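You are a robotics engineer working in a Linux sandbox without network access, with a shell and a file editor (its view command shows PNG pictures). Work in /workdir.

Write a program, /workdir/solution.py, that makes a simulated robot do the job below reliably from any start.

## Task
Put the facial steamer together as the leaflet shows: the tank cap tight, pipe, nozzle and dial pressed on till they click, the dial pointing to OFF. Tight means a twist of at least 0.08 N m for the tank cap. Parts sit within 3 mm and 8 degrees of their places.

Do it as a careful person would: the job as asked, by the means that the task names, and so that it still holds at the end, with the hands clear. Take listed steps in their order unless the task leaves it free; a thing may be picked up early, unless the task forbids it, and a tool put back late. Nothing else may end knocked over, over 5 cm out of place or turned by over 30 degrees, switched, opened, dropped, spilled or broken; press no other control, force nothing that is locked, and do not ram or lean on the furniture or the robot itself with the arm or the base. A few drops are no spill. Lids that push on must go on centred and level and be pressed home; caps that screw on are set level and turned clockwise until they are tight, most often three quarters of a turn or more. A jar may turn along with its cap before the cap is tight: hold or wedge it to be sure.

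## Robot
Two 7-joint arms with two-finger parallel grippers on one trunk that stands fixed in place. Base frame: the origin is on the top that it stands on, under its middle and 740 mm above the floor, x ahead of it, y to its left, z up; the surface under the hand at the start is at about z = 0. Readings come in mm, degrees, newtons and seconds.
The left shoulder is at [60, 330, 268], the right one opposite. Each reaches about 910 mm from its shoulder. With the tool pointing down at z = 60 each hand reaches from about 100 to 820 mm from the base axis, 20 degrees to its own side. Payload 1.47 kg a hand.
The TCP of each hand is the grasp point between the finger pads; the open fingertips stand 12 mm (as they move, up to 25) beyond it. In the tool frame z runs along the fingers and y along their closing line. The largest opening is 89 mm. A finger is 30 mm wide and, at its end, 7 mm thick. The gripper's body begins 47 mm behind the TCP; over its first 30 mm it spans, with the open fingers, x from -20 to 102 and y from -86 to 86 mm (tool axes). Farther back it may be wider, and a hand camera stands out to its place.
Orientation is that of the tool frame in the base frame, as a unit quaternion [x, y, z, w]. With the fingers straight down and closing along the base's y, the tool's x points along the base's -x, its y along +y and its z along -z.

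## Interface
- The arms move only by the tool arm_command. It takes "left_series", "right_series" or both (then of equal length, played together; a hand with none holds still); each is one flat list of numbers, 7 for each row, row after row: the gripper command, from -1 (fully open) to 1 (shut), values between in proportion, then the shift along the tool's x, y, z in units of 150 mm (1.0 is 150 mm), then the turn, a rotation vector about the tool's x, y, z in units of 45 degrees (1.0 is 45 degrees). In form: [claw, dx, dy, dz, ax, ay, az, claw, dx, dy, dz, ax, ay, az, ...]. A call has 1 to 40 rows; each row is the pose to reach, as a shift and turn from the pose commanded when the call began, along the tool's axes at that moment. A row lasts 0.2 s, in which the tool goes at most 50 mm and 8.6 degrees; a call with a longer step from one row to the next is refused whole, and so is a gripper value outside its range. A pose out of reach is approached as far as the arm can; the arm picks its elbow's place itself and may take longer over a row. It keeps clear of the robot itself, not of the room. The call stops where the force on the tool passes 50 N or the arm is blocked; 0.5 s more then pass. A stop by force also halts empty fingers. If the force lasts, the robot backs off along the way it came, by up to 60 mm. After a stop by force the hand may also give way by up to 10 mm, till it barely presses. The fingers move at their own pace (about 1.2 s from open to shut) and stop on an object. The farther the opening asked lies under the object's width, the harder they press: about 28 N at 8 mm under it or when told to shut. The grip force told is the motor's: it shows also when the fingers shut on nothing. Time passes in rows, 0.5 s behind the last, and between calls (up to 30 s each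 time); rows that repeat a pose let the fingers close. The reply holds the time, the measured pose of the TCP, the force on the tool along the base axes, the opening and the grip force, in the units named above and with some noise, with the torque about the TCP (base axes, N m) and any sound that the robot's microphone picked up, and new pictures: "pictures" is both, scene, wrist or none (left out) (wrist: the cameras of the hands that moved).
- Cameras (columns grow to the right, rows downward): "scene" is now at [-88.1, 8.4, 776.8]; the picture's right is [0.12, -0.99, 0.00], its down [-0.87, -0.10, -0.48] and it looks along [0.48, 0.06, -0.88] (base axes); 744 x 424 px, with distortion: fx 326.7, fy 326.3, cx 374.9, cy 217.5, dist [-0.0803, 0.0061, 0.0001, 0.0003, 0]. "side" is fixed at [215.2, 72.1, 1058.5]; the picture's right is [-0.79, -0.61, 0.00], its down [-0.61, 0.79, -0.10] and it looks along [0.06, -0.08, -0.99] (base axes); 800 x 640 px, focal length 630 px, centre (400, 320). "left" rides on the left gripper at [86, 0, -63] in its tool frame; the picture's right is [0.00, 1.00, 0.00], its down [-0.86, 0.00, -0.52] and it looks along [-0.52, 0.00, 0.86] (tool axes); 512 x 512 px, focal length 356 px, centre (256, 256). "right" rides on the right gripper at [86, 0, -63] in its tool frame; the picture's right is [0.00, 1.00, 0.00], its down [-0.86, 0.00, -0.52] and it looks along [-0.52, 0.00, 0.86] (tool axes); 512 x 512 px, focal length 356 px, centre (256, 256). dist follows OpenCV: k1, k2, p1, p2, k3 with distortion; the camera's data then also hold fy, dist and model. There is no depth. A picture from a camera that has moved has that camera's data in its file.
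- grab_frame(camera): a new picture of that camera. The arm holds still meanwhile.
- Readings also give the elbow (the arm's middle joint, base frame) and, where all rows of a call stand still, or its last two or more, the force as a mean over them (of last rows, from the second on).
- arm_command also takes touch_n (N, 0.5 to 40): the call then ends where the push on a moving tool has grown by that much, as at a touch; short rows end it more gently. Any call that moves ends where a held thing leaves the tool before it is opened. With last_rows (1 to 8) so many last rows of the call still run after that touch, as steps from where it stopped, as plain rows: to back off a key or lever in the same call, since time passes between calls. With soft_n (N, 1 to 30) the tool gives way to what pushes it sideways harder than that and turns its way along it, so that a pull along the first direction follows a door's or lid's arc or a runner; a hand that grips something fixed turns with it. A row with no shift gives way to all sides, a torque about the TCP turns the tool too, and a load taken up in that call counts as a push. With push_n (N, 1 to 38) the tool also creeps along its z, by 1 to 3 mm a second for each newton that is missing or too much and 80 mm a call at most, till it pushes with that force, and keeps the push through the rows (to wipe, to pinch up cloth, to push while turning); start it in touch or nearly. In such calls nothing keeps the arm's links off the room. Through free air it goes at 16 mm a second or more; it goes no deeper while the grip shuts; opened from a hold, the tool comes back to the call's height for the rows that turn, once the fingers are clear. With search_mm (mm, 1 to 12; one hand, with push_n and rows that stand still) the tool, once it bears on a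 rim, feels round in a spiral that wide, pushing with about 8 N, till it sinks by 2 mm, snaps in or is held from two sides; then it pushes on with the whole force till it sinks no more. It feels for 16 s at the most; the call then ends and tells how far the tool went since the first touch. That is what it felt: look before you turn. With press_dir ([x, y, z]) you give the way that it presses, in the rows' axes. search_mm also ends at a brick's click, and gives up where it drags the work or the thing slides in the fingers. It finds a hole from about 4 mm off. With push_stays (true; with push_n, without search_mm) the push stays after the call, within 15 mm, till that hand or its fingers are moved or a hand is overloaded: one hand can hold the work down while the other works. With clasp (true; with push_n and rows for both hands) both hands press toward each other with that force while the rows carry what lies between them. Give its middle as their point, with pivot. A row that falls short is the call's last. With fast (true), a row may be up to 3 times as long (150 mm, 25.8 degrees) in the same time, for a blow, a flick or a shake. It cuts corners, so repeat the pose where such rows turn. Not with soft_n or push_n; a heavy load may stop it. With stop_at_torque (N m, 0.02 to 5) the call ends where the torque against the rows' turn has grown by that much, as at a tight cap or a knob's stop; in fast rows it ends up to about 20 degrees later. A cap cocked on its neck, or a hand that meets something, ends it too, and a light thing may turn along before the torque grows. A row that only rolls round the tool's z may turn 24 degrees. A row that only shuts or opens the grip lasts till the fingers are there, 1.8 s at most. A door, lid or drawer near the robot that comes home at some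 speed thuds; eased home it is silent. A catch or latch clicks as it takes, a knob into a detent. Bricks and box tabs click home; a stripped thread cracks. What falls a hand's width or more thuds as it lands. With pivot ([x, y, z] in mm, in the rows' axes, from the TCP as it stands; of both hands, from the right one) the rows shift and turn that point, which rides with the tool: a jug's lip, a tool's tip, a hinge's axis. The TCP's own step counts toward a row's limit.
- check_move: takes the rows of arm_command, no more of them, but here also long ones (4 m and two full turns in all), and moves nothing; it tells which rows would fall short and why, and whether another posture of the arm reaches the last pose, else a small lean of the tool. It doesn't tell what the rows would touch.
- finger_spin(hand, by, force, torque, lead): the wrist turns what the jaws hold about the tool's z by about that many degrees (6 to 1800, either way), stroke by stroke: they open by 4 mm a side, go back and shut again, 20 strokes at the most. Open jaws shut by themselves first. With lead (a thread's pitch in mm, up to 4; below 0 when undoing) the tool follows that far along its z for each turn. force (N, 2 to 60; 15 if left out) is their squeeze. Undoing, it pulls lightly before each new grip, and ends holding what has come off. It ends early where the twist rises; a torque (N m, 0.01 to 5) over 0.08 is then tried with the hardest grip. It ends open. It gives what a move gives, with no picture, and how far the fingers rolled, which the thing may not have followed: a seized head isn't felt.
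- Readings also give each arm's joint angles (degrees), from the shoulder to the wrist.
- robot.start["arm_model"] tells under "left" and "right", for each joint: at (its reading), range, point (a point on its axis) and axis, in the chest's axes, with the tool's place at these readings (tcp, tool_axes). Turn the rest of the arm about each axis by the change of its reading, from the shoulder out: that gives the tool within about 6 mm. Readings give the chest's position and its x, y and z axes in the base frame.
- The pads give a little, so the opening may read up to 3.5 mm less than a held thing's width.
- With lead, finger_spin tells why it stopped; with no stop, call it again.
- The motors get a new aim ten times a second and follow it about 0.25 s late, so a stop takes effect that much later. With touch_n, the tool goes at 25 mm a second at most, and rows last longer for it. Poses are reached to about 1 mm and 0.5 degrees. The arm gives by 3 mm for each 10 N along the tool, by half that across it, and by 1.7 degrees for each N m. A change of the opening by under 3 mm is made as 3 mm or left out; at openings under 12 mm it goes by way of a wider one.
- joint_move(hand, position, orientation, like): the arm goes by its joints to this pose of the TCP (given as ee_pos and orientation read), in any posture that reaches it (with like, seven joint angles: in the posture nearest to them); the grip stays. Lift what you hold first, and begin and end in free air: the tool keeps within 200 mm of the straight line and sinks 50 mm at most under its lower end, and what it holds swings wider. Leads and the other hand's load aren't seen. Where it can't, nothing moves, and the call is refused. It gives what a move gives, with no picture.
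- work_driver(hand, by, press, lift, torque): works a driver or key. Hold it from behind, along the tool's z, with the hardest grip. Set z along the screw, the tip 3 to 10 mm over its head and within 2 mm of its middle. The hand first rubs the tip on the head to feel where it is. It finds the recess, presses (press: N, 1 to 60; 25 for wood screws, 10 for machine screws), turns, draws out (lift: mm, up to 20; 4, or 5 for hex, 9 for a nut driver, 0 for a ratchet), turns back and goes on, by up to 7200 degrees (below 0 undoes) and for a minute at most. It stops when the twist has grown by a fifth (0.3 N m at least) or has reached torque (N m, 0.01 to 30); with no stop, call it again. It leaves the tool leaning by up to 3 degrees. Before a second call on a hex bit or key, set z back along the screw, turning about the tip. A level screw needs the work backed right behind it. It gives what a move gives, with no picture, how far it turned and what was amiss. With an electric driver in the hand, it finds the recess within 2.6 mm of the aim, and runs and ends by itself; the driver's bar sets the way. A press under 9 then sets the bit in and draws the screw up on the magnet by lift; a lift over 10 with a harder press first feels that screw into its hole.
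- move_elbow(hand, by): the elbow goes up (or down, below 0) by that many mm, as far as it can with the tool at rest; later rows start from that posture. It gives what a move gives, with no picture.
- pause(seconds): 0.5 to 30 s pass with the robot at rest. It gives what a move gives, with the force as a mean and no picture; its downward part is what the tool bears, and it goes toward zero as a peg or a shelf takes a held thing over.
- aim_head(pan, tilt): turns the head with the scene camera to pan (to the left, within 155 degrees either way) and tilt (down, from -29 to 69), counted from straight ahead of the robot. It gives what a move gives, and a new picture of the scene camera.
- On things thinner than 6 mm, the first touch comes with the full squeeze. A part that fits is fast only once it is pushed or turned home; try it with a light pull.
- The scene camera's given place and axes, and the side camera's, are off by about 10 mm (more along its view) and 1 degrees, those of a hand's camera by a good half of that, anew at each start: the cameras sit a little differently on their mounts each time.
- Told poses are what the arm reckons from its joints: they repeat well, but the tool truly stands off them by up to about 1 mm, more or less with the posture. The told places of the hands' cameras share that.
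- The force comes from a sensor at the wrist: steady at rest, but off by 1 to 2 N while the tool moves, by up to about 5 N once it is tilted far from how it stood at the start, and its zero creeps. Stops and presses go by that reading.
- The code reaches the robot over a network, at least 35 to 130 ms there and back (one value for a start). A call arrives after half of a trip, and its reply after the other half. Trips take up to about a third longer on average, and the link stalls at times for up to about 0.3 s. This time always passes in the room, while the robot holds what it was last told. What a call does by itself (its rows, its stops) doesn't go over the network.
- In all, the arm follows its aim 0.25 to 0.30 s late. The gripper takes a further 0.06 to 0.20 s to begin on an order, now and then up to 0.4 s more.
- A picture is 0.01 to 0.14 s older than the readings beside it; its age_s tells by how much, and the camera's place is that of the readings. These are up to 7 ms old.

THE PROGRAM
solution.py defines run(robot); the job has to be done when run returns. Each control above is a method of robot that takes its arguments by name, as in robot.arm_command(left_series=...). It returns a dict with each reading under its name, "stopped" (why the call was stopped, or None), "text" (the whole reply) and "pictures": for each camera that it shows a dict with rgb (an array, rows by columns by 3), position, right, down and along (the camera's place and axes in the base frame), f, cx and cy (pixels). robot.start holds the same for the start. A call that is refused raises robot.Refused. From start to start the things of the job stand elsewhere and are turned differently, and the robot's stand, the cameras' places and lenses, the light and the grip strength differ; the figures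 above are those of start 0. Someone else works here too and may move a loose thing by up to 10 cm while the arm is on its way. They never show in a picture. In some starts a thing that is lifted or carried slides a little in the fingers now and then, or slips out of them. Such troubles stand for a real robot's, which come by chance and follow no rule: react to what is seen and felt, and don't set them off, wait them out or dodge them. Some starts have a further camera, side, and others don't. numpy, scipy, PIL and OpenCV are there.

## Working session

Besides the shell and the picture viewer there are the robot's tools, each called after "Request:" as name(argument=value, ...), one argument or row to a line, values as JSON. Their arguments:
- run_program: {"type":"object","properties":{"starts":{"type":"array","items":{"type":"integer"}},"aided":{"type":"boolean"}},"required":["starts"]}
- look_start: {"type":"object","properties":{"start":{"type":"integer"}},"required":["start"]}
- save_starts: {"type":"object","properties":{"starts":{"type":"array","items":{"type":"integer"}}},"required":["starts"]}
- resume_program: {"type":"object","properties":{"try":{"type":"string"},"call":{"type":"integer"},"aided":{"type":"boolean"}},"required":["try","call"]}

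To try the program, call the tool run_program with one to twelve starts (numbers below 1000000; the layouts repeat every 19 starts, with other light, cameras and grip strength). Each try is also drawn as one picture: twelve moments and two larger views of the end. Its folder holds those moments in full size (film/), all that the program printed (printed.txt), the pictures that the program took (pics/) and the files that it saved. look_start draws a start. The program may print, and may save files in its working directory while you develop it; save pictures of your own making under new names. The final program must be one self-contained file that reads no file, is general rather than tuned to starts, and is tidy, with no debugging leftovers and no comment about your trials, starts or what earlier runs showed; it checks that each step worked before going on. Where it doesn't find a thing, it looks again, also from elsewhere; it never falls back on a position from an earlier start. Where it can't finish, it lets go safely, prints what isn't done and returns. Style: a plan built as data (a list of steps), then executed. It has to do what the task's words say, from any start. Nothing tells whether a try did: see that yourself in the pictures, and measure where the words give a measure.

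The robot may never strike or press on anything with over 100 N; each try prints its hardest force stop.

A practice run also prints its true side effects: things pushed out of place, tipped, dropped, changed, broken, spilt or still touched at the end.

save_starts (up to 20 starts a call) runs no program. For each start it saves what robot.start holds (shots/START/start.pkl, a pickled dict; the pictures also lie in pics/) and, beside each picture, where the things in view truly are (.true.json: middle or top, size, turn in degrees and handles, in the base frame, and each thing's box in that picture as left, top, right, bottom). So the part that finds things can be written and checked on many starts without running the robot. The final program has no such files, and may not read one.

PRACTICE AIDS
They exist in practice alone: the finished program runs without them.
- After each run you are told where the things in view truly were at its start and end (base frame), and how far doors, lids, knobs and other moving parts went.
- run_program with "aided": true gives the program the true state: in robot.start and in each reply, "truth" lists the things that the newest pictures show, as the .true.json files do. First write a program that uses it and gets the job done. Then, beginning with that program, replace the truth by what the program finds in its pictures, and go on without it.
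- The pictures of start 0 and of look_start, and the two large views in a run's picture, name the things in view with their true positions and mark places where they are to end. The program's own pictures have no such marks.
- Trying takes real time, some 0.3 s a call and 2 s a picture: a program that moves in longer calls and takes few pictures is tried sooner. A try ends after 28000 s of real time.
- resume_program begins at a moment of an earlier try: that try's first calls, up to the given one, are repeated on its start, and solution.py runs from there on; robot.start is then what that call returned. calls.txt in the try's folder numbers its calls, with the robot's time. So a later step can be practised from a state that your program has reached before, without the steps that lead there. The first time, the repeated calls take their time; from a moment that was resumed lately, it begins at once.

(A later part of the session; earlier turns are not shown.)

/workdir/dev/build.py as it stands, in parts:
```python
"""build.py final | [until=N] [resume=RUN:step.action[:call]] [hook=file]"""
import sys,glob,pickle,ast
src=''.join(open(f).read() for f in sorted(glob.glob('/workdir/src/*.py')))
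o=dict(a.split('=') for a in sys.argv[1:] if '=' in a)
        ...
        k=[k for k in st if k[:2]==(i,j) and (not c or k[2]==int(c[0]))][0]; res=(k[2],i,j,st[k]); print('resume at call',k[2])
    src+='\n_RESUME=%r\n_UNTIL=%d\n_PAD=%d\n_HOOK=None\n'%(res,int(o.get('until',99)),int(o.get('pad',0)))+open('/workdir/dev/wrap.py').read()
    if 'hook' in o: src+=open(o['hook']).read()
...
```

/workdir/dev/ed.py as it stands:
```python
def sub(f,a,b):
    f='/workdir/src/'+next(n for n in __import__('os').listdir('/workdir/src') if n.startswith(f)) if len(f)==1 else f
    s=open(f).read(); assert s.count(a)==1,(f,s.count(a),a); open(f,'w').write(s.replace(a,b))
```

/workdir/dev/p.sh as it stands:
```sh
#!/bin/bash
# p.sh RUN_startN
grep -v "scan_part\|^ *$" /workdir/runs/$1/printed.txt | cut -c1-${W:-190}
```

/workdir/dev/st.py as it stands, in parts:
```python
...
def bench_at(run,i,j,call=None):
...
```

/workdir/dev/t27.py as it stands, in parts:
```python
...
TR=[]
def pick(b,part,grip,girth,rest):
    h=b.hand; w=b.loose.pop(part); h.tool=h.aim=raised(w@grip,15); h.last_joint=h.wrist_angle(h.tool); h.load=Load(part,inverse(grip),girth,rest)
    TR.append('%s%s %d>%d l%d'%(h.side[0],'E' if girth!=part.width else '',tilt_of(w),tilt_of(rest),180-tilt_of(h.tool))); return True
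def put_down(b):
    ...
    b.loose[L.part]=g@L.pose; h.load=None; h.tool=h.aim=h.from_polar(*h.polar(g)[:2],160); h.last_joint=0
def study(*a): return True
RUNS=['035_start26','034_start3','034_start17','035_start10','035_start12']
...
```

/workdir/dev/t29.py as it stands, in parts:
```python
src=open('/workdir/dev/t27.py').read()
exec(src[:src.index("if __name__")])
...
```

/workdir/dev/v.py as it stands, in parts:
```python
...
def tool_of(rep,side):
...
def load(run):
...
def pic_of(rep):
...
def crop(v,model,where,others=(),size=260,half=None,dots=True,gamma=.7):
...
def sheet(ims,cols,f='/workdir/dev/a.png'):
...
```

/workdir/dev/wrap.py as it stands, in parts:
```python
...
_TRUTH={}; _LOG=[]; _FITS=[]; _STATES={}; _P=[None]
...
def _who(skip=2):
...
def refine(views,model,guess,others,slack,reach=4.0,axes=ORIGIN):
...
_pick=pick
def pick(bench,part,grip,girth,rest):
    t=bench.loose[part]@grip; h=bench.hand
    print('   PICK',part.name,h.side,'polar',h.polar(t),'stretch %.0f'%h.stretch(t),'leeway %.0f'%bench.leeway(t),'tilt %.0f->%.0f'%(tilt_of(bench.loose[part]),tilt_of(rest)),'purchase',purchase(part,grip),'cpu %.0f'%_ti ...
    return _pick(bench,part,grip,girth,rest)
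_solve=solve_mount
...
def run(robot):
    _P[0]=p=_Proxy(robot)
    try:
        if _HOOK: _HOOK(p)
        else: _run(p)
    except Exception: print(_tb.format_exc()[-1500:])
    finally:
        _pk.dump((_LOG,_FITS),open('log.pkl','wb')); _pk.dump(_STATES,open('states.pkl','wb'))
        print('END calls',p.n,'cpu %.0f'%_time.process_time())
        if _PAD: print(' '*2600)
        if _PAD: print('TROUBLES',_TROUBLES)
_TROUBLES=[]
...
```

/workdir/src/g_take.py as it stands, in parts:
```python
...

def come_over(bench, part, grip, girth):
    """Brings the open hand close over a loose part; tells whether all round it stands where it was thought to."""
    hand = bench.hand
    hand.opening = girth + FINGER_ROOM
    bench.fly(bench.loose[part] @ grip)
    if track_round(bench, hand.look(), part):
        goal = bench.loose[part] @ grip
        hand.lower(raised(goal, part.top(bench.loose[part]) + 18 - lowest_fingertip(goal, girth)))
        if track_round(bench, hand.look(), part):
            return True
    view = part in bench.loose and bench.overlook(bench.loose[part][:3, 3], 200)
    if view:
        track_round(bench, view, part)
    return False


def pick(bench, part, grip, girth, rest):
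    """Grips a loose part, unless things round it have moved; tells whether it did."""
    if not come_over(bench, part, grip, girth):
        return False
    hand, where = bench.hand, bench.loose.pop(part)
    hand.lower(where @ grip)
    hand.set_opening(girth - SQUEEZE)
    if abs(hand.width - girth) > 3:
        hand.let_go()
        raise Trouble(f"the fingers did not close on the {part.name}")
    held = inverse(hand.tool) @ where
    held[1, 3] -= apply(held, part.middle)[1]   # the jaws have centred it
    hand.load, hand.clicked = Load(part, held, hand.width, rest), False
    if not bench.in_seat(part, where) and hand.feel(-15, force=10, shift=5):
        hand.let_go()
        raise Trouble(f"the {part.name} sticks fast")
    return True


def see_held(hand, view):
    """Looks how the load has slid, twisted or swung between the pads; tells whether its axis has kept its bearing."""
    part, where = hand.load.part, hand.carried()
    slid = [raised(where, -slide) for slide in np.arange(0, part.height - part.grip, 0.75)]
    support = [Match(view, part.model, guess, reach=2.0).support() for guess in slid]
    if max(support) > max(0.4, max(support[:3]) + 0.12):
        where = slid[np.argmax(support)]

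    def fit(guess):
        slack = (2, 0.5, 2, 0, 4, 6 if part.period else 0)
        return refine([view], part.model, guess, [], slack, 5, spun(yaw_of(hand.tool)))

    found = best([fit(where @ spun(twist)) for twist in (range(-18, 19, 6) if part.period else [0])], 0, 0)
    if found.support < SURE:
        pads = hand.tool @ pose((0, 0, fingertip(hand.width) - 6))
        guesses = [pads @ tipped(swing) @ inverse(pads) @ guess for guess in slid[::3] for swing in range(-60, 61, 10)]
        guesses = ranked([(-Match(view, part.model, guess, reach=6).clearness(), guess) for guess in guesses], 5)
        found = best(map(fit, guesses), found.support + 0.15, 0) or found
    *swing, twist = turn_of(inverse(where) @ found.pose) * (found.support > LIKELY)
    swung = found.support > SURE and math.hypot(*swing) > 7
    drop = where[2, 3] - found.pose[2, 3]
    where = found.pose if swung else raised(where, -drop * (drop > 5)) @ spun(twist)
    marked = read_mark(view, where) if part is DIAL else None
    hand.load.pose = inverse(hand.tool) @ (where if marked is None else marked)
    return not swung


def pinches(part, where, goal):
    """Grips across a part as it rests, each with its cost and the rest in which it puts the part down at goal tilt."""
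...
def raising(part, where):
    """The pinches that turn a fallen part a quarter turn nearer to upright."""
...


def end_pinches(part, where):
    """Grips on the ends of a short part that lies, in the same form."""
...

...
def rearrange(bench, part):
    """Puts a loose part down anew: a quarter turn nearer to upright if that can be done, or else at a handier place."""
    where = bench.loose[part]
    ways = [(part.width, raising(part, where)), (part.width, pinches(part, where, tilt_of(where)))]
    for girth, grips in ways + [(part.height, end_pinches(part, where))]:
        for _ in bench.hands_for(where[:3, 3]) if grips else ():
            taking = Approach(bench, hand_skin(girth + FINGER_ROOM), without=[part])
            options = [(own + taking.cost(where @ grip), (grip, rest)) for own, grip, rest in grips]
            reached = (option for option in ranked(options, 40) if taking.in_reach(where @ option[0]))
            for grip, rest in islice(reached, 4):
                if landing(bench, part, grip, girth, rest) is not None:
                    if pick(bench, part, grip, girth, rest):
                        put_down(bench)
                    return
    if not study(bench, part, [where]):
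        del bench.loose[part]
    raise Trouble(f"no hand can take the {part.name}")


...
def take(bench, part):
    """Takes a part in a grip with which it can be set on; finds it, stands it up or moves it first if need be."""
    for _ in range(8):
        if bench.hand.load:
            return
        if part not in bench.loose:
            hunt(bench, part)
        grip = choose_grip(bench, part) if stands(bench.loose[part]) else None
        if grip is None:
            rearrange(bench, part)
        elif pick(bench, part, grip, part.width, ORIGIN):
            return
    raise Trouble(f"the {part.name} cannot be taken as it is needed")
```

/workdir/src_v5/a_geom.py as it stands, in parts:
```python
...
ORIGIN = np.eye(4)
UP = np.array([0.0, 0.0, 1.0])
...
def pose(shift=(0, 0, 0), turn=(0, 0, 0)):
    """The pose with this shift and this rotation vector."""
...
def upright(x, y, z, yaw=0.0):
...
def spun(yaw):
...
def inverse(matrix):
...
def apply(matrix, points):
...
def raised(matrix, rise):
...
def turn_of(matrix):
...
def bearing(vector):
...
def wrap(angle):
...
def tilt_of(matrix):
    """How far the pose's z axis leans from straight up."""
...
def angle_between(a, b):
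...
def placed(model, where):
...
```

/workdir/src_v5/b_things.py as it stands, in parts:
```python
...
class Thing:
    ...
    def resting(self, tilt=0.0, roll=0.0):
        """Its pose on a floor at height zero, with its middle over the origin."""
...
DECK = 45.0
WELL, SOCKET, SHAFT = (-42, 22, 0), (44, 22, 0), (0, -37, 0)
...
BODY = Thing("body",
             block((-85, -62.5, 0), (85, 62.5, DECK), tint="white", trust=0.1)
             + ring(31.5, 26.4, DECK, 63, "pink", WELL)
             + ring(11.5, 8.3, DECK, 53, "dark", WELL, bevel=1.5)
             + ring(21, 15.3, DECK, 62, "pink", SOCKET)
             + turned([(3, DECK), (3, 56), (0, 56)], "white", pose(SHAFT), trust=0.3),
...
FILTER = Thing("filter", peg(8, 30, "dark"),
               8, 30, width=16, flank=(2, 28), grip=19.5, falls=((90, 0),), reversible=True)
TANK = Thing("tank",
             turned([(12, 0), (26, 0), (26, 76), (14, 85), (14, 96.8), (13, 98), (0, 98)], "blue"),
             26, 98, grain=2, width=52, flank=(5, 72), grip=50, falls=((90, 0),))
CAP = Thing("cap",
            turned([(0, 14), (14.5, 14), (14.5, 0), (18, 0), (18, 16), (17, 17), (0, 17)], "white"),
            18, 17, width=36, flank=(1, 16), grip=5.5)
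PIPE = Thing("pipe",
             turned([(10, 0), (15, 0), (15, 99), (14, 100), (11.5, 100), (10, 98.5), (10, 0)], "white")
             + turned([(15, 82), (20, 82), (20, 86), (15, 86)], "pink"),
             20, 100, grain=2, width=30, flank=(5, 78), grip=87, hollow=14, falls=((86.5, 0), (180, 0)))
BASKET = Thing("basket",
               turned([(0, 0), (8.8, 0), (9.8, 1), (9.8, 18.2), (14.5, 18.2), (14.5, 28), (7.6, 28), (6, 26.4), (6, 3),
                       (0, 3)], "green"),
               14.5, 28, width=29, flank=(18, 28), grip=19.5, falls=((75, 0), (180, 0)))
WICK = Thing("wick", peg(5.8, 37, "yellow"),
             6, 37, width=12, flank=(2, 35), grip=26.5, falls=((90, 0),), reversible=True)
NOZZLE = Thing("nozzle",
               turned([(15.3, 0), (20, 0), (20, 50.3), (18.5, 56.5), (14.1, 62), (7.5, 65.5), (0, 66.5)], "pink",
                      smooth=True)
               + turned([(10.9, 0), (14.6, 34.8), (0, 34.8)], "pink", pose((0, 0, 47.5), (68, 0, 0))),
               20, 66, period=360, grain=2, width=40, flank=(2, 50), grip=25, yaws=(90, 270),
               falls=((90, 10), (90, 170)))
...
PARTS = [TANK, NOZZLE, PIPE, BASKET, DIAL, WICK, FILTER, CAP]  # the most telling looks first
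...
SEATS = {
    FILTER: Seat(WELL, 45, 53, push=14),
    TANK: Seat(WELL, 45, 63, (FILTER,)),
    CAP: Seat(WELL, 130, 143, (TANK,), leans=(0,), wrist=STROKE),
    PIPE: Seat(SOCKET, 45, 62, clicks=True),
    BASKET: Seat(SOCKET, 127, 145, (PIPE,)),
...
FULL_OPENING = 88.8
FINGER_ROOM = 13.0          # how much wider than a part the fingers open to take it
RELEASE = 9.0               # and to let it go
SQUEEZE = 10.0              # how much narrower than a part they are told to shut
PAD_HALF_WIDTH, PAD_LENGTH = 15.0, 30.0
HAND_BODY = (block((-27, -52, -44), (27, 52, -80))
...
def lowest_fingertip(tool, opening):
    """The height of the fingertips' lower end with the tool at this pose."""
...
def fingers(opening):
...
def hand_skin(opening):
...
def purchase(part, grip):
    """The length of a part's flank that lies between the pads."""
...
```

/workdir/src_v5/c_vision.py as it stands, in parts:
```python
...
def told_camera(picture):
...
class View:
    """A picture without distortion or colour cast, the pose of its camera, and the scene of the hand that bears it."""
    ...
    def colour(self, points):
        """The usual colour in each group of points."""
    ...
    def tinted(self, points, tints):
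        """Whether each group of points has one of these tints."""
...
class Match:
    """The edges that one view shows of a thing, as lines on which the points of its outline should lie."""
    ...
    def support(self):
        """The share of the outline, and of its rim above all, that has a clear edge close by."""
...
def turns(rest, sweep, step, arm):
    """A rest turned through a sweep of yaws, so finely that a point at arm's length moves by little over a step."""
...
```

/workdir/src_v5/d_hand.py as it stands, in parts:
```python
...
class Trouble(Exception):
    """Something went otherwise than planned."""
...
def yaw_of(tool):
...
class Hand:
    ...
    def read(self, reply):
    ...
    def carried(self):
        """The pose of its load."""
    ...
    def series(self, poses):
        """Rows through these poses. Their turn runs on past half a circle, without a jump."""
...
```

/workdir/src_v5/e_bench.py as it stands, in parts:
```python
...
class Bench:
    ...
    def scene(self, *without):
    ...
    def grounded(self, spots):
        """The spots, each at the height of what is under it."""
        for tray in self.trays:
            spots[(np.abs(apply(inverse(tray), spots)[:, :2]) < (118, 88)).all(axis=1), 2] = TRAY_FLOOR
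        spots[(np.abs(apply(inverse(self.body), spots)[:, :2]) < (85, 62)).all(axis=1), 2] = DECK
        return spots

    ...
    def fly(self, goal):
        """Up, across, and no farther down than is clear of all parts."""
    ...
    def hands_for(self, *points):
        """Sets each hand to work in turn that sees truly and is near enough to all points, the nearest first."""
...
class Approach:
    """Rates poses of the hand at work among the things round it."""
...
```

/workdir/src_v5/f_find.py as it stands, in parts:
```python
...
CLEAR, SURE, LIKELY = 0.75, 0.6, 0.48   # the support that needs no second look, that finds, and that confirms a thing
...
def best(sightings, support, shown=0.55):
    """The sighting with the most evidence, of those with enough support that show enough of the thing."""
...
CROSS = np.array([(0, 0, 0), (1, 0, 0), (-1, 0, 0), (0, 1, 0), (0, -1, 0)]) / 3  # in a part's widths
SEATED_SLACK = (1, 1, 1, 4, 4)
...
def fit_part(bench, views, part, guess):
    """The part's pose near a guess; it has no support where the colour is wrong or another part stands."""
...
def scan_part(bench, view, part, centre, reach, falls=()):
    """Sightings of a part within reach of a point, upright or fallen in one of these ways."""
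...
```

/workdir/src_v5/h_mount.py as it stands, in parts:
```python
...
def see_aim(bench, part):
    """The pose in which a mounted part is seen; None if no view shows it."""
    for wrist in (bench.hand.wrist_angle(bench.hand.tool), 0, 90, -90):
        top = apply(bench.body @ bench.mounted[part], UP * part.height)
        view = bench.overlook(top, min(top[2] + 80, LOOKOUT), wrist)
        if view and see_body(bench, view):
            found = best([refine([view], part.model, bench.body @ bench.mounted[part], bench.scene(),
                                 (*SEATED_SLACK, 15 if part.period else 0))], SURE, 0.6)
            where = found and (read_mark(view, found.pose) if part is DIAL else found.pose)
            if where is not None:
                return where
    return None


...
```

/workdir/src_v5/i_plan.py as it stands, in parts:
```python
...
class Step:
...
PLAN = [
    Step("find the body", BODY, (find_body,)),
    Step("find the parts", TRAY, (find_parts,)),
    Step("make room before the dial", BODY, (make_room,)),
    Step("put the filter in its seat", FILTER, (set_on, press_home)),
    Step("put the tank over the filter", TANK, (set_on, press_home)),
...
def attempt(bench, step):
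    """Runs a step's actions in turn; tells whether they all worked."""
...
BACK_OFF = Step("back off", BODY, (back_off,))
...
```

```bash
cd /workdir && python - <<'E'
exec(open('dev/ed.py').read())
sub('g','''"""Looks how the load has slid, twisted or swung between the pads; tells whether its axis has kept its bearing."""''','''"""Looks how the load has slid or swung between the pads; tells whether its axis has kept its bearing."""''')
sub('g','''        slack = (2, 0.5, 2, 0, 4, 6 if part.period else 0)
        return refine([view], part.model, guess, [], slack, 5, spun(yaw_of(hand.tool)))

    found = best([fit(where @ spun(twist)) for twist in (range(-18, 19, 6) if part.period else [0])], 0, 0)
''','''        return refine([view], part.model, guess, [], (2, 0.5, 2, 0, 4, 0), 5, spun(yaw_of(hand.tool)))

    found = fit(where)
''')
sub('g','''    *swing, twist = turn_of(inverse(where) @ found.pose) * (found.support > LIKELY)
    swung = found.support > SURE and math.hypot(*swing) > 7
''','''    swung = found.support > SURE and angle_between(where, found.pose) > 7
''')
sub('g','''raised(where, -drop * (drop > 5)) @ spun(twist)''','''raised(where, -drop * (drop > 5))''')
sub('h','''            found = best([refine([view], part.model, bench.body @ bench.mounted[part], bench.scene(),
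                                 (*SEATED_SLACK, 15 if part.period else 0))], SURE, 0.6)
''','''            guesses = [bench.body @ bench.mounted[part] @ turn for turn in turns(ORIGIN, part.period, 3, 24)]
            slack = (*SEATED_SLACK, 15 if part.period else 0)
            found = best([refine([view], part.model, guess, bench.scene(), slack) for guess in guesses], SURE, 0.6)
''')
sub('e','''        spots[(np.abs(apply(inverse(self.body), spots)[:, :2]) < (85, 62)).all(axis=1), 2] = DECK
''','''        on_body = apply(inverse(self.body), spots)[:, :2]
        spots[(np.abs(on_body) < (85, 62)).all(axis=1), 2] = DECK
        spots[np.linalg.norm(on_body - WELL[:2], axis=1) < TANK.radius, 2] = SEATS[FILTER].mouth
''')
sub('b','''FINGER_ROOM = 13.0          # how much wider than a part the fingers open to take it
RELEASE = 9.0               # and to let it go
''','''FINGER_ROOM = 13.0          # how much wider than a part the fingers open to take it
TIGHT_ROOM = 4.0            # or to take it out of a corner
RELEASE = 9.0               # or to let it go
''')
sub('g','''def come_over(bench, part, grip, girth):''','''def come_over(bench, part, grip, opening):''')
sub('g','''    hand.opening = girth + FINGER_ROOM
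    bench.fly(bench.loose[part] @ grip)''','''    hand.opening = opening
    bench.fly(bench.loose[part] @ grip)''')
sub('g','''lowest_fingertip(goal, girth)))''','''lowest_fingertip(goal, opening)))''')
sub('g','''def pick(bench, part, grip, girth, rest):''','''def pick(bench, part, grip, girth, rest, room):''')
sub('g','''    if not come_over(bench, part, grip, girth):''','''    if not come_over(bench, part, grip, girth + room):''')
sub('g','''    ways = [(part.width, raising(part, where)), (part.width, pinches(part, where, tilt_of(where)))]
    for girth, grips in ways + [(part.height, end_pinches(part, where))]:
        for _ in bench.hands_for(where[:3, 3]) if grips else ():
            taking = Approach(bench, hand_skin(girth + FINGER_ROOM), without=[part])
''','''    ways = [(part.width, raising(part, where)), (part.width, pinches(part, where, tilt_of(where))),
            (part.height, end_pinches(part, where))]
    for room, (girth, grips) in product((FINGER_ROOM, TIGHT_ROOM), ways):
        for _ in bench.hands_for(where[:3, 3]) if grips else ():
            taking = Approach(bench, hand_skin(girth + room), without=[part])
''')
sub('g','''if pick(bench, part, grip, girth, rest):''','''if pick(bench, part, grip, girth, rest, room):''')
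sub('g','''pick(bench, part, grip, part.width, ORIGIN):''','''pick(bench, part, grip, part.width, ORIGIN, FINGER_ROOM):''')
sub('dev/wrap.py','def pick(bench,part,grip,girth,rest):','def pick(bench,part,grip,girth,rest,room):')
sub('dev/wrap.py',"return _pick(bench,part,grip,girth,rest)","return _pick(bench,part,grip,girth,rest,room)")
sub('dev/wrap.py',"'purchase',purchase(part,grip),","'purchase',purchase(part,grip),'room',room,")
sub('dev/t27.py','def pick(b,part,grip,girth,rest):','def pick(b,part,grip,girth,rest,room):')
sub('dev/t27.py',"'E' if girth!=part.width else ''","'E'*(girth!=part.width)+'T'*(room<9)")
E
grep -n "def angle_between" -A3 src/a_geom.py; sed -n 80,94p src/a_geom.py
cat > dev/t31.py <<'E'
# offline: study the filter in the well (039_start47), then plan
src=open('/workdir/dev/t27.py').read()
exec(src[:src.index("def study")])
L,F=load('039_start47'); b=bench_at('039_start47',3,0,126); h=b.hand
def V(n):
    r=L[n][2]; p=pic_of(r); w=told_camera(p); T=tool_of(r,'right'); w[:3,3]=T[:3,3]
    return View(p,w@h.mount,h.white,placed(fingers(r['right_width']),T))
v=V(129); S=scan_part(b,v,FILTER,np.array([234,-154,0.]),220,FILTER.falls)
for s in S: print('hunt',apply(s.pose,FILTER.middle),round(s.support,2),round(tilt_of(s.pose)))
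views=iter([V(135),V(140),V(146)]); b.overlook=lambda *a: next(views)
g=max(S,key=lambda s:s.support).pose
print(study(b,FILTER,[g]),apply(b.loose[FILTER],FILTER.middle),tilt_of(b.loose[FILTER]),bearing(b.loose[FILTER][:,2]))
w=b.loose[FILTER]; c=apply(inverse(w),apply(b.body,np.array(WELL)+UP*61)); print('well centre in part frame',c)
def study(*a): return True
try: take(b,FILTER); print('ok',TR)
except Trouble as e: print(e,TR)
E
python dev/t31.py
```

```text
95:def angle_between(a, b):
96-    return float(np.linalg.norm(turn_of(inverse(a) @ b)))
97-
98-


def tilt_of(matrix):
    """How far the pose's z axis leans from straight up."""
    return math.degrees(math.acos(np.clip(matrix[2, 2], -1, 1)))


def stands(matrix):
    return tilt_of(matrix) < 20


def lies(matrix):
    return 20 <= tilt_of(matrix) < 160


hunt [ 273. -370.   15.] 0.0 0
hunt [  21. -133.   15.] 0.0 0
hunt [ 406.4 -265.1   15. ] 0.54 0
hunt [ 245.9 -150.    60.6] 0.71 90
hunt [ 245.6 -150.5   59.8] 0.75 90
hunt [ 198.3 -282.1    8. ] 0.0 90Traceback (most recent call last):
  File "/workdir/dev/t31.py", line 12, in <module>
    print(study(b,FILTER,[g]),apply(b.loose[FILTER],FILTER.middle),tilt_of(b.loose[FILTER]),bearing(b.loose[FILTER][:,2]))
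                                    ~~~~~~~^^^^^^^^
KeyError: Thing(name='filter', model=[(<__main__.Turned object at 0x7f5ad89e9ba0>, array([[1., 0., 0., 0.],
       [0., 1., 0., 0.],
       [0., 0., 1., 0.],
       [0., 0., 0., 1.]]))], radius=8, height=30, period=0.0, grain=1.5, width=16, flank=(2, 28), grip=19.5, yaws=(0, 15, 30, 45, 60, 75, 90, 105, 120, 135, 150, 165, 180, 195, 210, 225, 240, 255, 270, 285, 300, 315, 330, 345), hollow=0.0, falls=((90, 0),), reversible=True)
```

```bash
cd /workdir && cat > dev/t31.py <<'E'
# offline: study the filter in the well (039_start47), then plan
src=open('/workdir/dev/t27.py').read()
exec(src[:src.index("def study")])
L,F=load('039_start47'); b=bench_at('039_start47',3,0,126); h=b.hand
def V(n):
    r=L[n][2]; p=pic_of(r); w=told_camera(p); T=tool_of(r,'right'); w[:3,3]=T[:3,3]
    return View(p,w@h.mount,h.white,placed(fingers(r['right_width']),T))
VS=[V(135),V(140),V(146)]
S=[fit_part(b,VS,FILTER,upright(234,-165,53,y)@FILTER.resting(90)) for y in range(0,180,15)]
s=max(S,key=lambda s:s.evidence); w=s.pose; print(apply(w,FILTER.middle),tilt_of(w),bearing(w[:,2]),s.support,s.evidence)
ims=[]
for v in [V(129)]+VS:
    m=Match(v,FILTER.model,w,b.scene()); print('true support %.2f shown %.2f'%(m.support(),m.shape.shown),v.tinted(apply(w,FILTER.middle)+CROSS*16,FILTER.tints),v.colour(apply(w,FILTER.middle)+CROSS*16), v.colour(np.array([245.6,-150.5,60])+CROSS*16))
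    ims.append(crop(v,FILTER.model,w,b.scene(),size=300))
    for q in scan_part(b,v,FILTER,np.array([234,-154,0.]),45,FILTER.falls): print('   ',apply(q.pose,FILTER.middle),'%.2f e%.0f tilt %.0f %.0f'%(q.support,q.evidence,tilt_of(q.pose),bearing(q.pose[:,2])))
sheet(ims,4)
b.loose[FILTER]=w; c=apply(inverse(w),apply(b.body,np.array(WELL)+UP*61)); print('well centre in part frame',c)
def study(*a): return True
try: take(b,FILTER); print('ok',TR)
except Trouble as e: print(e,TR)
E
python dev/t31.py
```

```text
[ 233.6 -164.9   61. ] 90.05024572803907 39.395322452125335 0.479372791468255 32.23607992951359
true support 0.67 shown 1.00 True [44.5 -0.2 -5.8] [33.3  0.4 -0.8]
    [ 248.4 -168.    68. ] 0.37 e-0 tilt 0 0
    [ 224.8 -151.4   68. ] 0.32 e-3 tilt 0 0
    [ 237.9 -162.7   68. ] 0.34 e-6 tilt 0 0
    [ 245.8 -150.3   60.1] 0.69 e11 tilt 91 141
    [ 246.2 -149.7   60.7] 0.69 e11 tilt 90 -37
    [ 233.1 -165.4   61.1] 0.74 e15 tilt 87 -141
true support 0.44 shown 0.97 True [39.2 -0.6 -4.9] [88.5  0.  -6.8]
    [ 234.1 -174.8   68. ] 0.41 e1 tilt 0 0
    [ 248.6 -163.4   68. ] 0.49 e5 tilt 0 0
    [ 226.3 -168.9   68. ] 0.29 e-11 tilt 0 0
    [ 240.7 -165.8   61.4] 0.54 e13 tilt 87 108
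    [ 239.8 -168.3   63.7] 0.42 e5 tilt 90 -95
    [ 228.3 -171.1   61.4] 0.42 e1 tilt 87 -16
true support 0.55 shown 1.00 True [51.7 -0.9 -6.3] [21.7  1.   0.8]
    [ 239.4 -160.1   68. ] 0.43 e-4 tilt 0 0
    [ 226.3 -149.8   68. ] 0.42 e-1 tilt 0 0
    [ 248.3 -139.8   68. ] 0.37 e1 tilt 0 0
    [ 245.2 -149.9   61.3] 0.56 e11 tilt 88 130
    [ 245.1 -150.    61. ] 0.59 e14 tilt 91 -49
    [ 223.3 -146.8   59. ] 0.47 e6 tilt 102 116
true support 0.45 shown 1.00 True [38.9 -0.7 -5.3] [32.7  3.6 -0.8]
    [ 215.2 -147.3   68. ] 0.45 e2 tilt 0 0
    [ 224.9 -137.    68. ] 0.27 e-6 tilt 0 0
    [ 230.3 -147.3   68. ] 0.36 e-1 tilt 0 0
    [ 223.5 -150.4   61.9] 0.60 e17 tilt 90 41
    [ 223.5 -150.4   61.9] 0.59 e17 tilt 89 -139
    [ 239.1 -165.7   59.3] 0.47 e6 tilt 90 70
well centre in part frame [ 0.1  7.9 22.4]
no hand can take the filter []
```

View /workdir/dev/a.png

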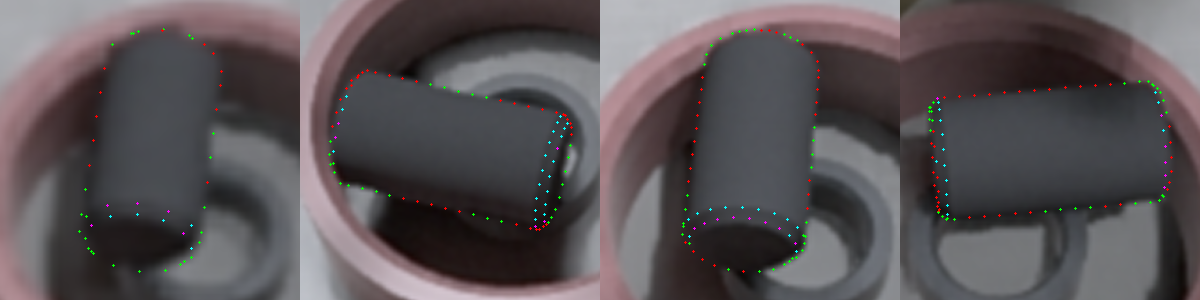

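```bash
cd /workdir && cat > dev/h_inj.py <<'E'

_play0=Hand.play
_INJ={}; _FELL={}
class _Lost(Exception): pass
def _play1(self,poses,**o):
    w=_who(); L=self.load
    kind='lower' if 'bring>lower>feel' in w else 'rise' if 'bring>fly>rise' in w else 'move' if 'bring>fly' in w else None
    if L and L.part in _INJ and kind==_INJ[L.part][0] and len(poses)>1:
        kind,u=_INJ.pop(L.part); k=int(u*(len(poses)-1))
        rows=poses[:k+3]; rows=rows+rows[-1:]*(k+6-len(rows))
        ser=np.array(self.series(rows)[self.side+'_series']).reshape(-1,7)
        ser[k:,0]=1-2*(L.width+7)/FULL_OPENING
        self.read(self.robot.arm_command(**{self.side+'_series':ser.ravel().tolist()})); self.aim=self.tool
        print('!! INJECT drop',L.part.name,kind,'at',self.carried()[:3,3]); _FELL[L.part]=(kind,_P[0].n)
        return _play0(self,[self.aim]*3)
    return _play0(self,poses,**o)
Hand.play=_play1
_NEEDS={TANK:FILTER,CAP:TANK,BASKET:PIPE,WICK:BASKET,NOZZLE:PIPE}
_hunt=hunt; _HUNTS={}
_over=Bench.overlook
def _over1(b,*a):
    if _who().endswith('hunt'):
        _HUNTS['n']=_HUNTS.get('n',0)+1
        if _HUNTS['n']>13: raise Trouble('hunt cut')
    return _over(b,*a)
Bench.overlook=_over1
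def hunt(b,part): _HUNTS.clear(); return _hunt(b,part)
def _HOOK(p):
    rng=np.random.default_rng(int(abs(p.start['left_ee_pos'][0]*1000+p.start['right_ee_pos'][1]*10))+globals().get('_SEED',0))
    for q in PARTS: _INJ[q]=(rng.choice(['rise','move','lower'],p=[.2,.35,.45]),rng.uniform(0,1))
    b=Bench(p); failed=set(); res=[]
    for step in PLAN:
        if _NEEDS.get(step.part) in failed or step.part in failed: failed.add(step.part); continue
        n0=p.n; k0=len(_TROUBLES); ok=False; at=None
        for a in range(3):
            ok=attempt(b,step)
            if ok: break
            if not attempt(b,BACK_OFF): attempt(b,BACK_OFF)
            t=_TRUTH.get(step.part)
            if at is None and t: at=(apply(inverse(b.body),np.array(t['centre'])).round().astype(int).tolist(),t['tilt'])
            if _TROUBLES[-1][1]=='hunt cut': break
        if not ok:
            failed.add(step.part); attempt(b,Step('x',BODY,(let_go_safely,)))
        if len(_TROUBLES)>k0:
            res.append('%s %s %s %s calls %d %s'%(step.part.name,'OK' if ok else 'FAIL',_FELL.get(step.part),at,p.n-n0,[t for t in _TROUBLES[k0:] if 'left the' not in t[1]]))
            print('RESULT',res[-1])
    _TROUBLES[:]=res
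E
python - <<'E'
exec(open('/workdir/dev/ed.py').read())
sub('dev/wrap.py',"if _PAD: print('TROUBLES',_TROUBLES)","if _PAD: print('TROUBLES',*_TROUBLES,sep='\\n ')")
E
python dev/build.py pad=1 hook=dev/h_inj.py
```

```text
2289 lines
```

Request:
run_program(
  starts=[43,44,48,52],
  aided=true,
)

```text
start 43: the program ran to its end; ended at 947 s after 625 calls; force stops 0; side effects: none; picture: runs/040_start43/film.png
truly, at the start (base frame, mm): steamer body middle [246.0, 73.0, 32.0], turned -89.0 degrees; charcoal filter middle [295.0, 307.0, 19.0], turned -90.0 degrees; water tank middle [285.0, 372.0, 53.0], turned -90.0 degrees; aroma basket middle [220.0, -197.0, 18.0], turned -76.0 degrees; aroma wick middle [289.0, -185.0, 23.0], turned -76.0 degrees; tank cap middle [225.0, 242.0, 13.0], turned -90.0 degrees; steam pipe middle [322.0, -336.0, 54.0], turned -76.0 degrees; swivel nozzle middle [294.0, -259.0, 41.0], turned -56.0 degrees; dial knob middle [295.0, 247.0, 13.0], turned -150.0 degrees; steamer leaflet middle [532.0, -8.0, 133.0], turned -84.0 degrees; right steamer tray middle [270.0, -272.0, 7.0], turned -76.0 degrees; left steamer tray middle [255.0, 327.0, 7.0], turned -90.0 degrees; honey stock carton middle [640.0, 425.0, 55.0], turned -91.0 degrees
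truly, at the end (base frame, mm): steamer body middle [253.0, 71.0, 32.0], turned -84.0 degrees; charcoal filter middle [270.0, 115.0, 60.0], turned -2.0 degrees; water tank middle [489.0, 637.0, 26.0], turned -148.0 degrees; aroma basket middle [220.0, -197.0, 18.0], turned -76.0 degrees; aroma wick middle [289.0, -185.0, 23.0], turned -76.0 degrees; tank cap middle [225.0, 242.0, 13.0], turned -90.0 degrees; steam pipe middle [279.0, 29.0, 96.0], turned 8.0 degrees; swivel nozzle middle [294.0, -259.0, 41.0], turned -56.0 degrees; dial knob middle [216.0, 67.0, 54.0], turned -82.0 degrees; right steamer tray middle [270.0, -272.0, 7.0], turned -76.0 degrees; left steamer tray middle [255.0, 327.0, 7.0], turned -90.0 degrees; olive stock carton middle [640.0, -380.0, 55.0], turned -92.0 degrees; honey stock carton middle [640.0, 425.0, 55.0], turned -91.0 degrees; steamer leaflet middle [532.0, -8.0, 133.0], turned -84.0 degrees; aloe stock carton middle [640.0, 665.0, 55.0], turned -88.0 degrees
                                                                                                                                                                                                                                                                                                                                                                                                                                                                                                                                                                                                                                                                                                                                                                                                                                                                                                                                                                                                                                                                                                                                                                                                                                                                                                                                                                                                                                         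                                                                                                                                                                                                                                                                                                                                                                                                                                                                                                                                                                                                                                                             
TROUBLES
 filter OK (np.str_('move'), 78) ([-202, 48, 12], 90) calls 190 []
 tank FAIL (np.str_('move'), 267) ([-557, 258, 26], 90) calls 95 [(315, 'the left hand met something on its way down'), (345, 'the left hand met something on its way down')]
 pipe FAIL (np.str_('lower'), 367) ([44, 21, 96], 0) calls 79 [(398, 'the fingers did not close on the pipe'), (424, 'the fingers did not close on the pipe')]
 dial OK (np.str_('lower'), 443) ([-36, -55, 54], 180) calls 189 []

start 44: the program ran to its end; ended at 860 s after 501 calls; force stops 0; side effects: none; picture: runs/040_start44/film.png
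truly, at the start (base frame, mm): steamer body middle [323.0, 16.0, 32.0], turned -106.0 degrees; charcoal filter middle [345.0, 257.0, 19.0], turned -90.0 degrees; water tank middle [335.0, 322.0, 53.0], turned -90.0 degrees; aroma basket middle [277.0, -194.0, 18.0], turned -96.0 degrees; aroma wick middle [346.0, -206.0, 23.0], turned -96.0 degrees; tank cap middle [275.0, 192.0, 13.0], turned -90.0 degrees; steam pipe middle [326.0, -360.0, 54.0], turned -96.0 degrees; swivel nozzle middle [326.0, -277.0, 41.0], turned -76.0 degrees; dial knob middle [345.0, 197.0, 13.0], turned -150.0 degrees; right steamer tray middle [299.0, -281.0, 7.0], turned -96.0 degrees; steamer leaflet middle [598.0, -49.0, 133.0], turned -90.0 degrees; left steamer tray middle [305.0, 277.0, 7.0], turned -90.0 degrees
truly, at the end (base frame, mm): steamer body middle [323.0, 16.0, 32.0], turned -106.0 degrees; charcoal filter middle [355.0, 43.0, 60.0], turned -29.0 degrees; water tank middle [335.0, 322.0, 53.0], turned -90.0 degrees; aroma basket middle [277.0, -194.0, 18.0], turned -96.0 degrees; aroma wick middle [346.0, -206.0, 23.0], turned -96.0 degrees; tank cap middle [275.0, 192.0, 13.0], turned -90.0 degrees; steam pipe middle [101.0, -243.0, 18.0], turned 66.0 degrees; swivel nozzle middle [326.0, -277.0, 41.0], turned -76.0 degrees; dial knob middle [288.0, 26.0, 54.0], turned -106.0 degrees; right steamer tray middle [299.0, -281.0, 7.0], turned -96.0 degrees; left steamer tray middle [305.0, 277.0, 7.0], turned -90.0 degrees; olive stock carton middle [690.0, -430.0, 55.0], turned -92.0 degrees; honey stock carton middle [690.0, 375.0, 55.0], turned -91.0 degrees; aloe stock carton middle [690.0, 615.0, 55.0], turned -88.0 degrees; steamer leaflet middle [598.0, -49.0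, 133.0], turned -90.0 degrees
                                                                                                                                                                                                                                                                                                                                                                                                                                                                                                                                                                                                                                                                                                                                                                                                                                                                                                                                                                                                                                                                                                                                                                                                                                                                                                                                                                                                                                                                                                                                                                                                                                                                                                                                                                                                                                                                                                                                                                                                                                                                                                                                                                                                                                                                                          
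TROUBLES
 filter FAIL (np.str_('move'), 92) ([-34, 23, 60], 76) calls 213 [(291, 'hunt cut')]
 pipe FAIL (np.str_('move'), 308) ([311, -142, 18], 86) calls 124 [(375, 'no hand can take the pipe'), (415, 'no hand can take the pipe')]
 dial OK (np.str_('lower'), 436) ([-1, -38, 55], 0) calls 76 []

start 48: the program ran to its end; ended at 715 s after 681 calls; force stops 0; side effects: steamer nozzle is still touched; picture: runs/040_start48/film.png
truly, at the start (base frame, mm): steamer body middle [214.0, -240.0, 32.0], turned -90.0 degrees; charcoal filter middle [245.0, 7.0, 19.0], turned -90.0 degrees; water tank middle [235.0, 72.0, 53.0], turned -90.0 degrees; aroma basket middle [174.0, -459.0, 18.0], turned -85.0 degrees; aroma wick middle [244.0, -458.0, 23.0], turned -85.0 degrees; tank cap middle [175.0, -58.0, 13.0], turned -90.0 degrees; steam pipe middle [252.0, -613.0, 54.0], turned -85.0 degrees; swivel nozzle middle [237.0, -532.0, 41.0], turned -65.0 degrees; dial knob middle [245.0, -53.0, 13.0], turned -150.0 degrees; left steamer tray middle [205.0, 27.0, 7.0], turned -90.0 degrees; right steamer tray middle [211.0, -541.0, 7.0], turned -85.0 degrees; honey stock carton middle [590.0, 125.0, 55.0], turned -91.0 degrees; steamer leaflet middle [490.0, -323.0, 133.0], turned -99.0 degrees
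truly, at the end (base frame, mm): steamer body middle [235.0, -208.0, 32.0], turned -110.0 degrees; charcoal filter middle [270.0, -175.0, 63.0], turned 176.0 degrees; water tank middle [235.0, 72.0, 53.0], turned -90.0 degrees; aroma basket middle [31.0, -462.0, 14.0], turned -135.0 degrees; aroma wick middle [244.0, -458.0, 23.0], turned -85.0 degrees; tank cap middle [175.0, -58.0, 13.0], turned -90.0 degrees; steam pipe middle [241.0, -257.0, 95.0], turned 8.0 degrees; swivel nozzle middle [237.0, -532.0, 56.0], turned -66.0 degrees; dial knob middle [245.0, -53.0, 13.0], turned -150.0 degrees; right steamer tray middle [211.0, -541.0, 7.0], turned -85.0 degrees; steamer leaflet middle [490.0, -323.0, 133.0], turned -99.0 degrees; aloe stock carton middle [590.0, 365.0, 55.0], turned -88.0 degrees; olive stock carton middle [590.0, -680.0, 55.0], turned -92.0 degrees; honey stock carton middle [590.0, 125.0, 55.0], turned -91.0 degrees
                                                                                                                                                                                                                                                                                                                                                                                                                                                                                                                                                                                                                                                                                                                                                                                                                                                                                                                                                                                                                                                                                                                                                                                                                                                                                                                                                                                                                                                                                                    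                                                                                                                                                                                                                                                                                                                                                                                                                                                                                                                                                                                                                                                                                                                                                                            
TROUBLES
 (131, 'the filter left the fingers')
 (188, 'no hand can take the filter')
 (209, 'no hand can take the filter')
 (226, 'no hand can take the pipe')
 (245, 'the pipe left the fingers')
 (303, 'the basket left the fingers')
 (468, 'the right hand fell short')
 (651, 'no hand can take the basket')

start 52: the program ran to its end; ended at 1993 s after 1158 calls; force stops 0; side effects: none; picture: runs/040_start52/film.png
truly, at the start (base frame, mm): steamer body middle [308.0, 23.0, 32.0], turned -78.0 degrees; charcoal filter middle [345.0, 257.0, 19.0], turned -90.0 degrees; water tank middle [335.0, 322.0, 53.0], turned -90.0 degrees; aroma basket middle [273.0, -208.0, 18.0], turned -80.0 degrees; aroma wick middle [343.0, -200.0, 23.0], turned -80.0 degrees; tank cap middle [275.0, 192.0, 13.0], turned -90.0 degrees; steam pipe middle [366.0, -354.0, 54.0], turned -80.0 degrees; swivel nozzle middle [343.0, -274.0, 41.0], turned -60.0 degrees; dial knob middle [345.0, 197.0, 13.0], turned -150.0 degrees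; steamer leaflet middle [564.0, -81.0, 133.0], turned -91.0 degrees; left steamer tray middle [305.0, 277.0, 7.0], turned -90.0 degrees; right steamer tray middle [318.0, -286.0, 7.0], turned -80.0 degrees
truly, at the end (base frame, mm): steamer body middle [308.0, 23.0, 32.0], turned -78.0 degrees; charcoal filter middle [321.0, 69.0, 60.0], turned 78.0 degrees; water tank middle [322.0, 68.0, 94.0], turned -82.0 degrees; aroma basket middle [339.0, -15.0, 141.0], turned -11.0 degrees; aroma wick middle [339.0, -15.0, 149.0], turned -146.0 degrees; tank cap middle [322.0, 68.0, 139.0], turned 88.0 degrees; steam pipe middle [339.0, -15.0, 95.0], turned 109.0 degrees; swivel nozzle middle [330.0, -17.0, 168.0], turned -78.0 degrees; dial knob middle [272.0, 16.0, 54.0], turned -78.0 degrees; right steamer tray middle [317.0, -287.0, 7.0], turned -80.0 degrees; left steamer tray middle [305.0, 277.0, 7.0], turned -90.0 degrees; olive stock carton middle [690.0, -430.0, 55.0], turned -92.0 degrees; honey stock carton middle [690.0, 375.0, 55.0], turned -91.0 degrees; steamer leaflet middle [564.0, -81.0, 133.0], turned -91.0 degrees; aloe stock carton middle [690.0, 615.0, 55.0], turned -88.0 degrees
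                                                                                                                                                                                                                                                                                                                                                                                                                                                                                                                                                                                                                                                                                                                                                                                                                                                                                                                                                                                                                                                                                                                                                                                                                                                                                                                                                                                                                                                                                                                                                                                                                                                                                                                                                                                                                                                                                                                                                                                         
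TROUBLES
 filter OK (np.str_('rise'), 73) ([-226, 112, 12], 90) calls 218 []
 tank OK (np.str_('move'), 294) ([-109, 169, 26], 90) calls 139 []
 cap OK (np.str_('lower'), 438) ([-42, 23, 145], 0) calls 157 [(475, 'the fingers did not close on the cap')]
 pipe OK (np.str_('rise'), 589) ([308, -83, 22], 86) calls 147 []
 basket OK (np.str_('rise'), 744) ([126, -132, 13], 75) calls 116 []
 wick OK (np.str_('lower'), 856) ([44, 22, 149], 0) calls 84 []
 nozzle OK (np.str_('rise'), 935) ([373, -92, 23], 90) calls 151 []
 dial OK (np.str_('lower'), 1094) ([-1, -38, 55], 0) calls 77 []
```

```bash
cd /workdir; tail -30 runs/040_start48/printed.txt | grep -v "^ *$" | cut -c1-200 | head -22; echo; W=180 dev/p.sh 040_start43 | awk '/INJECT drop pipe/{f=1} f' | grep -v "overlook>\|LOOK" | head -44
```

```text
    ~~~~~~^^^^^^^^^^^^^^^^^^
  File "solution.py", line 2224, in _g
    return f(bench,part)
  File "solution.py", line 1872, in set_on
    (straighten if bench.in_seat(part, bench.hand.carried()) else bring)(bench, part)
    ~~~~~~~~~~~~~~~~~~~~~~~~~~~~~~~~~~~~~~~~~~~~~~~~~~~~~~~~~~~~~~~~~~~~^^^^^^^^^^^^^
  File "solution.py", line 1816, in bring
    hover = max(seat.mouth, bench.top(seat.onto)) - seat.foot + HOVER
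                            ~~~~~~~~~^^^^^^^^^^^
  File "solution.py", line 1088, in top
    return max((self.mounted[part][2, 3] + part.height for part in parts), default=0.0)
  File "solution.py", line 1088, in <genexpr>
    return max((self.mounted[part][2, 3] + part.height for part in parts), default=0.0)
                ~~~~~~~~~~~~^^^^^^
KeyError: Thing(name='basket', model=[(<<run_path>.Turned object at 0x7f41979f9f50>, array([[1., 0., 0., 0.],
       [0., 1., 0., 0.],
       [0., 0., 1., 0.],
       [0., 0., 0., 1.]]))], radius=14.5, height=28, period=0.0, grain=1.5, width=29, flank=(18, 28), grip=19.5, yaws=(0, 15, 30, 45, 60, 75, 90, 105, 120, 135, 150, 165, 180, 195, 210, 225, 240, 255,
END calls 681 cpu 179
TROUBLES
 (131, 'the filter left the fingers')
 (188, 'no hand can take the filter')

!! INJECT drop pipe lower at [270.7  30.3 100.2]
368 t552 r set_on>bring>lower>feel [270.2  29.6 212.3] yaw-119 j7 -5 F[ 0.5  0.5 -0.1] T[-0.09, 0.04, 0.0] w20.5  
369 t554 r set_on>bring>lower>feel>let_go>set_opening [270.2  29.6 212.3] yaw-119 j7 -5 F[ 0.5  0.5 -0.1] T[-0.08, 0.08, 0.0] w29.1  
!! TROUBLE the pipe left the fingers
Trying to click the pipe into its socket: the pipe left the fingers.
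370 pause {'seconds': 3}
== step 6.0 set_on pipe (call 370, cpu 99)
      truth [269.0, 29.0, 96.0] -4.0 0 [46.0, 146.0]
373 pause {'seconds': 0.5}
      fit pipe take>hunt>fit_part 0.70/0.91 e40 at[269.2  29.9  45. ] moved[-0.4  0.4  0. ] err[ 0.2  0.9 -1. ]
      fit pipe take>hunt>fit_part 0.69/0.91 e41 at[269.2  29.9  47.5] moved[-0.4  0.4 -1.5] err[0.2 0.9 1.5]
      fit pipe take>hunt>fit_part 0.65/0.93 e37 at[269.1  29.9  50.9] moved[-0.5  0.4 -2.1] err[0.1 0.9 4.9]
      fit pipe take>hunt>fit_part 0.49/0.94 e-1 at[269.3  29.6  55.1] moved[-0.3  0.1 -1.9] err[0.3 0.6 9.1]
      fit pipe take>hunt>fit_part 0.36/1.00 e-21 at[269.9  28.5  60.8] moved[ 0.3 -0.9 -0.2] err[ 0.9 -0.5 14.8]
      fit pipe study>best_fit>fit_part 0.70/0.92 e205 at[269.5  30.3  46.1] moved[ 0.9 -0.3  1.1] err[0.5 1.3 0.1]
      fit pipe study>best_fit>fit_part 0.69/0.92 e207 at[269.4  30.3  46.1] moved[0.2 0.4 1.1] err[0.4 1.3 0.1]
      fit pipe study>best_fit>fit_part 0.69/0.92 e207 at[269.4  30.3  46.1] moved[ 0.2  0.4 -1.4] err[0.4 1.3 0.1]
      fit pipe study>best_fit>fit_part 0.43/0.94 e26 at[269.1  30.4  48.3] moved[-0.   0.5 -2.6] err[0.1 1.4 2.3]
      fit pipe study>best_fit>fit_part 0.63/0.90 e237 at[269.3  29.8 144.8] moved[ 0.4 -0.1 -0.2] err[ 0.3  0.8 98.8]
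      fit pipe study>best_fit>fit_part 0.63/0.90 e236 at[269.3  29.8 144.8] moved[ 0.5 -0.1 -0.2] err[ 0.3  0.8 98.8]
      fit pipe study>best_fit>fit_part 0.62/0.90 e231 at[269.3  29.8 144.8] moved[ 0.7 -0.9 -0.2] err[ 0.3  0.8 98.8]
      fit pipe study>best_fit>fit_part 0.58/0.89 e218 at[269.2  30.  144.7] moved[ 0.6 -0.7 -0.3] err[ 0.2  1.  98.7]
      fit pipe study>best_fit>fit_part 0.61/0.91 e220 at[269.4  29.6 144.8] moved[-0.4  0.6 -2.7] err[ 0.4  0.6 98.8]
      fit pipe study>best_fit>fit_part 0.37/1.00 e10 at[271.   27.2 148.9] moved[-0.4  0.4 -2. ] err[  2.   -1.8 102.9]
      fit pipe study>best_fit>fit_part 0.69/0.92 e203 at[269.5  30.2  46.1] moved[0.5 0.4 1.1] err[0.5 1.2 0.1]
      fit pipe study>best_fit>fit_part 0.69/0.92 e204 at[269.5  30.2  46.1] moved[0.6 0.3 1.1] err[0.5 1.2 0.1]
      fit pipe study>best_fit>fit_part 0.63/0.90 e237 at[269.3  29.8 144.8] moved[ 0.3 -0.3 -0.2] err[ 0.3  0.8 98.8]
      fit pipe study>best_fit>fit_part 0.70/0.92 e205 at[269.5  30.3  46.1] moved[0.8 0.3 0.2] err[0.5 1.3 0.1]
      fit pipe study>best_fit>fit_part 0.63/0.90 e236 at[269.3  29.8 144.8] moved[-0.4  0.3 -0.2] err[ 0.3  0.8 98.8]
      fit pipe study>best_fit>fit_part 0.70/0.92 e205 at[269.5  30.3  46.1] moved[ 0.2 -0.1  0.2] err[0.5 1.3 0.1]
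      fit pipe study>best_fit>fit_part 0.69/0.92 e204 at[269.5  30.2  46.1] moved[0.4 0.1 1.1] err[0.5 1.2 0.1]
      fit pipe study>best_fit>fit_part 0.63/0.90 e232 at[269.3  29.8 144.8] moved[ 0.6 -0.1 -1. ] err[ 0.3  0.8 98.8]
      fit pipe study>best_fit>fit_part 0.70/0.92 e205 at[269.5  30.2  46.1] moved[-0.2  0.7  1.1] err[0.5 1.2 0.1]
      fit pipe study>best_fit>fit_part 0.63/0.90 e236 at[269.4  29.7 144.9] moved[-0.1 -0.2 -1. ] err[ 0.4  0.7 98.9]
      fit pipe hunt>study>fit_part 0.63/0.90 e236 at[269.3  29.8 144.8] moved[ 0. -0. -0.] err[ 0.3  0.8 98.8]
   PICK pipe left polar [-55.2 374.4 117.9  -4.8   0.  -30.   -0. ] stretch 444 leeway 86 tilt 180->90 purchase 34 room 13.0 cpu 120
391 t607 l set_on>take>rearrange>pick>come_over>fly>move [273.6  22.8 158.8] yaw-240 j7 0 F[-0.2  0.7 -0.1] T[-0.12, -0.02, 0.02] w43.5  
      fit pipe track_round>track>fit_part 0.70/0.83 e121 at[269.4  30.1 144.8] moved[0.1 0.3 0. ] err[ 0.4  1.1 98.8]
393 t609 l set_on>take>rearrange>pick>come_over>lower>move [273.6  22.3 190.9] yaw-240 j7 -0 F[-0.2  0.6 -0.5] T[-0.08, -0.02, 0.01] w43.5  
394 t609 l set_on>take>rearrange>pick>come_over>lower>feel [273.6  22.3 190.8] yaw-240 j7 -0 F[-0.1  0.6 -0.3] T[-0.1, 0.01, 0.02] w43.5  
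      fit pipe track_round>track>fit_part 0.73/0.84 e130 at[269.7  29.2 144.8] moved[ 0.4 -0.6  0. ] err[ 0.7  0.2 98.8]
396 t614 l set_on>take>rearrange>pick>lower>feel [273.3  22.5 117.9] yaw-240 j7 2 F[-0.2  0.7  0.1] T[-0.12, -0.03, 0.02] w43.5  
397 t616 l set_on>take>rearrange>pick>set_opening [273.3  22.4 118.1] yaw-240 j7 2 F[-0.2  0.6  0.3] T[-0.1, -0.05, 0.01] w39.0  
398 t617 l set_on>take>rearrange>pick>let_go>set_opening [273.3  22.4 118.1] yaw-240 j7 2 F[-0.2  0.6  0.1] T[-0.12, -0.01, 0.03] w48.0  
```

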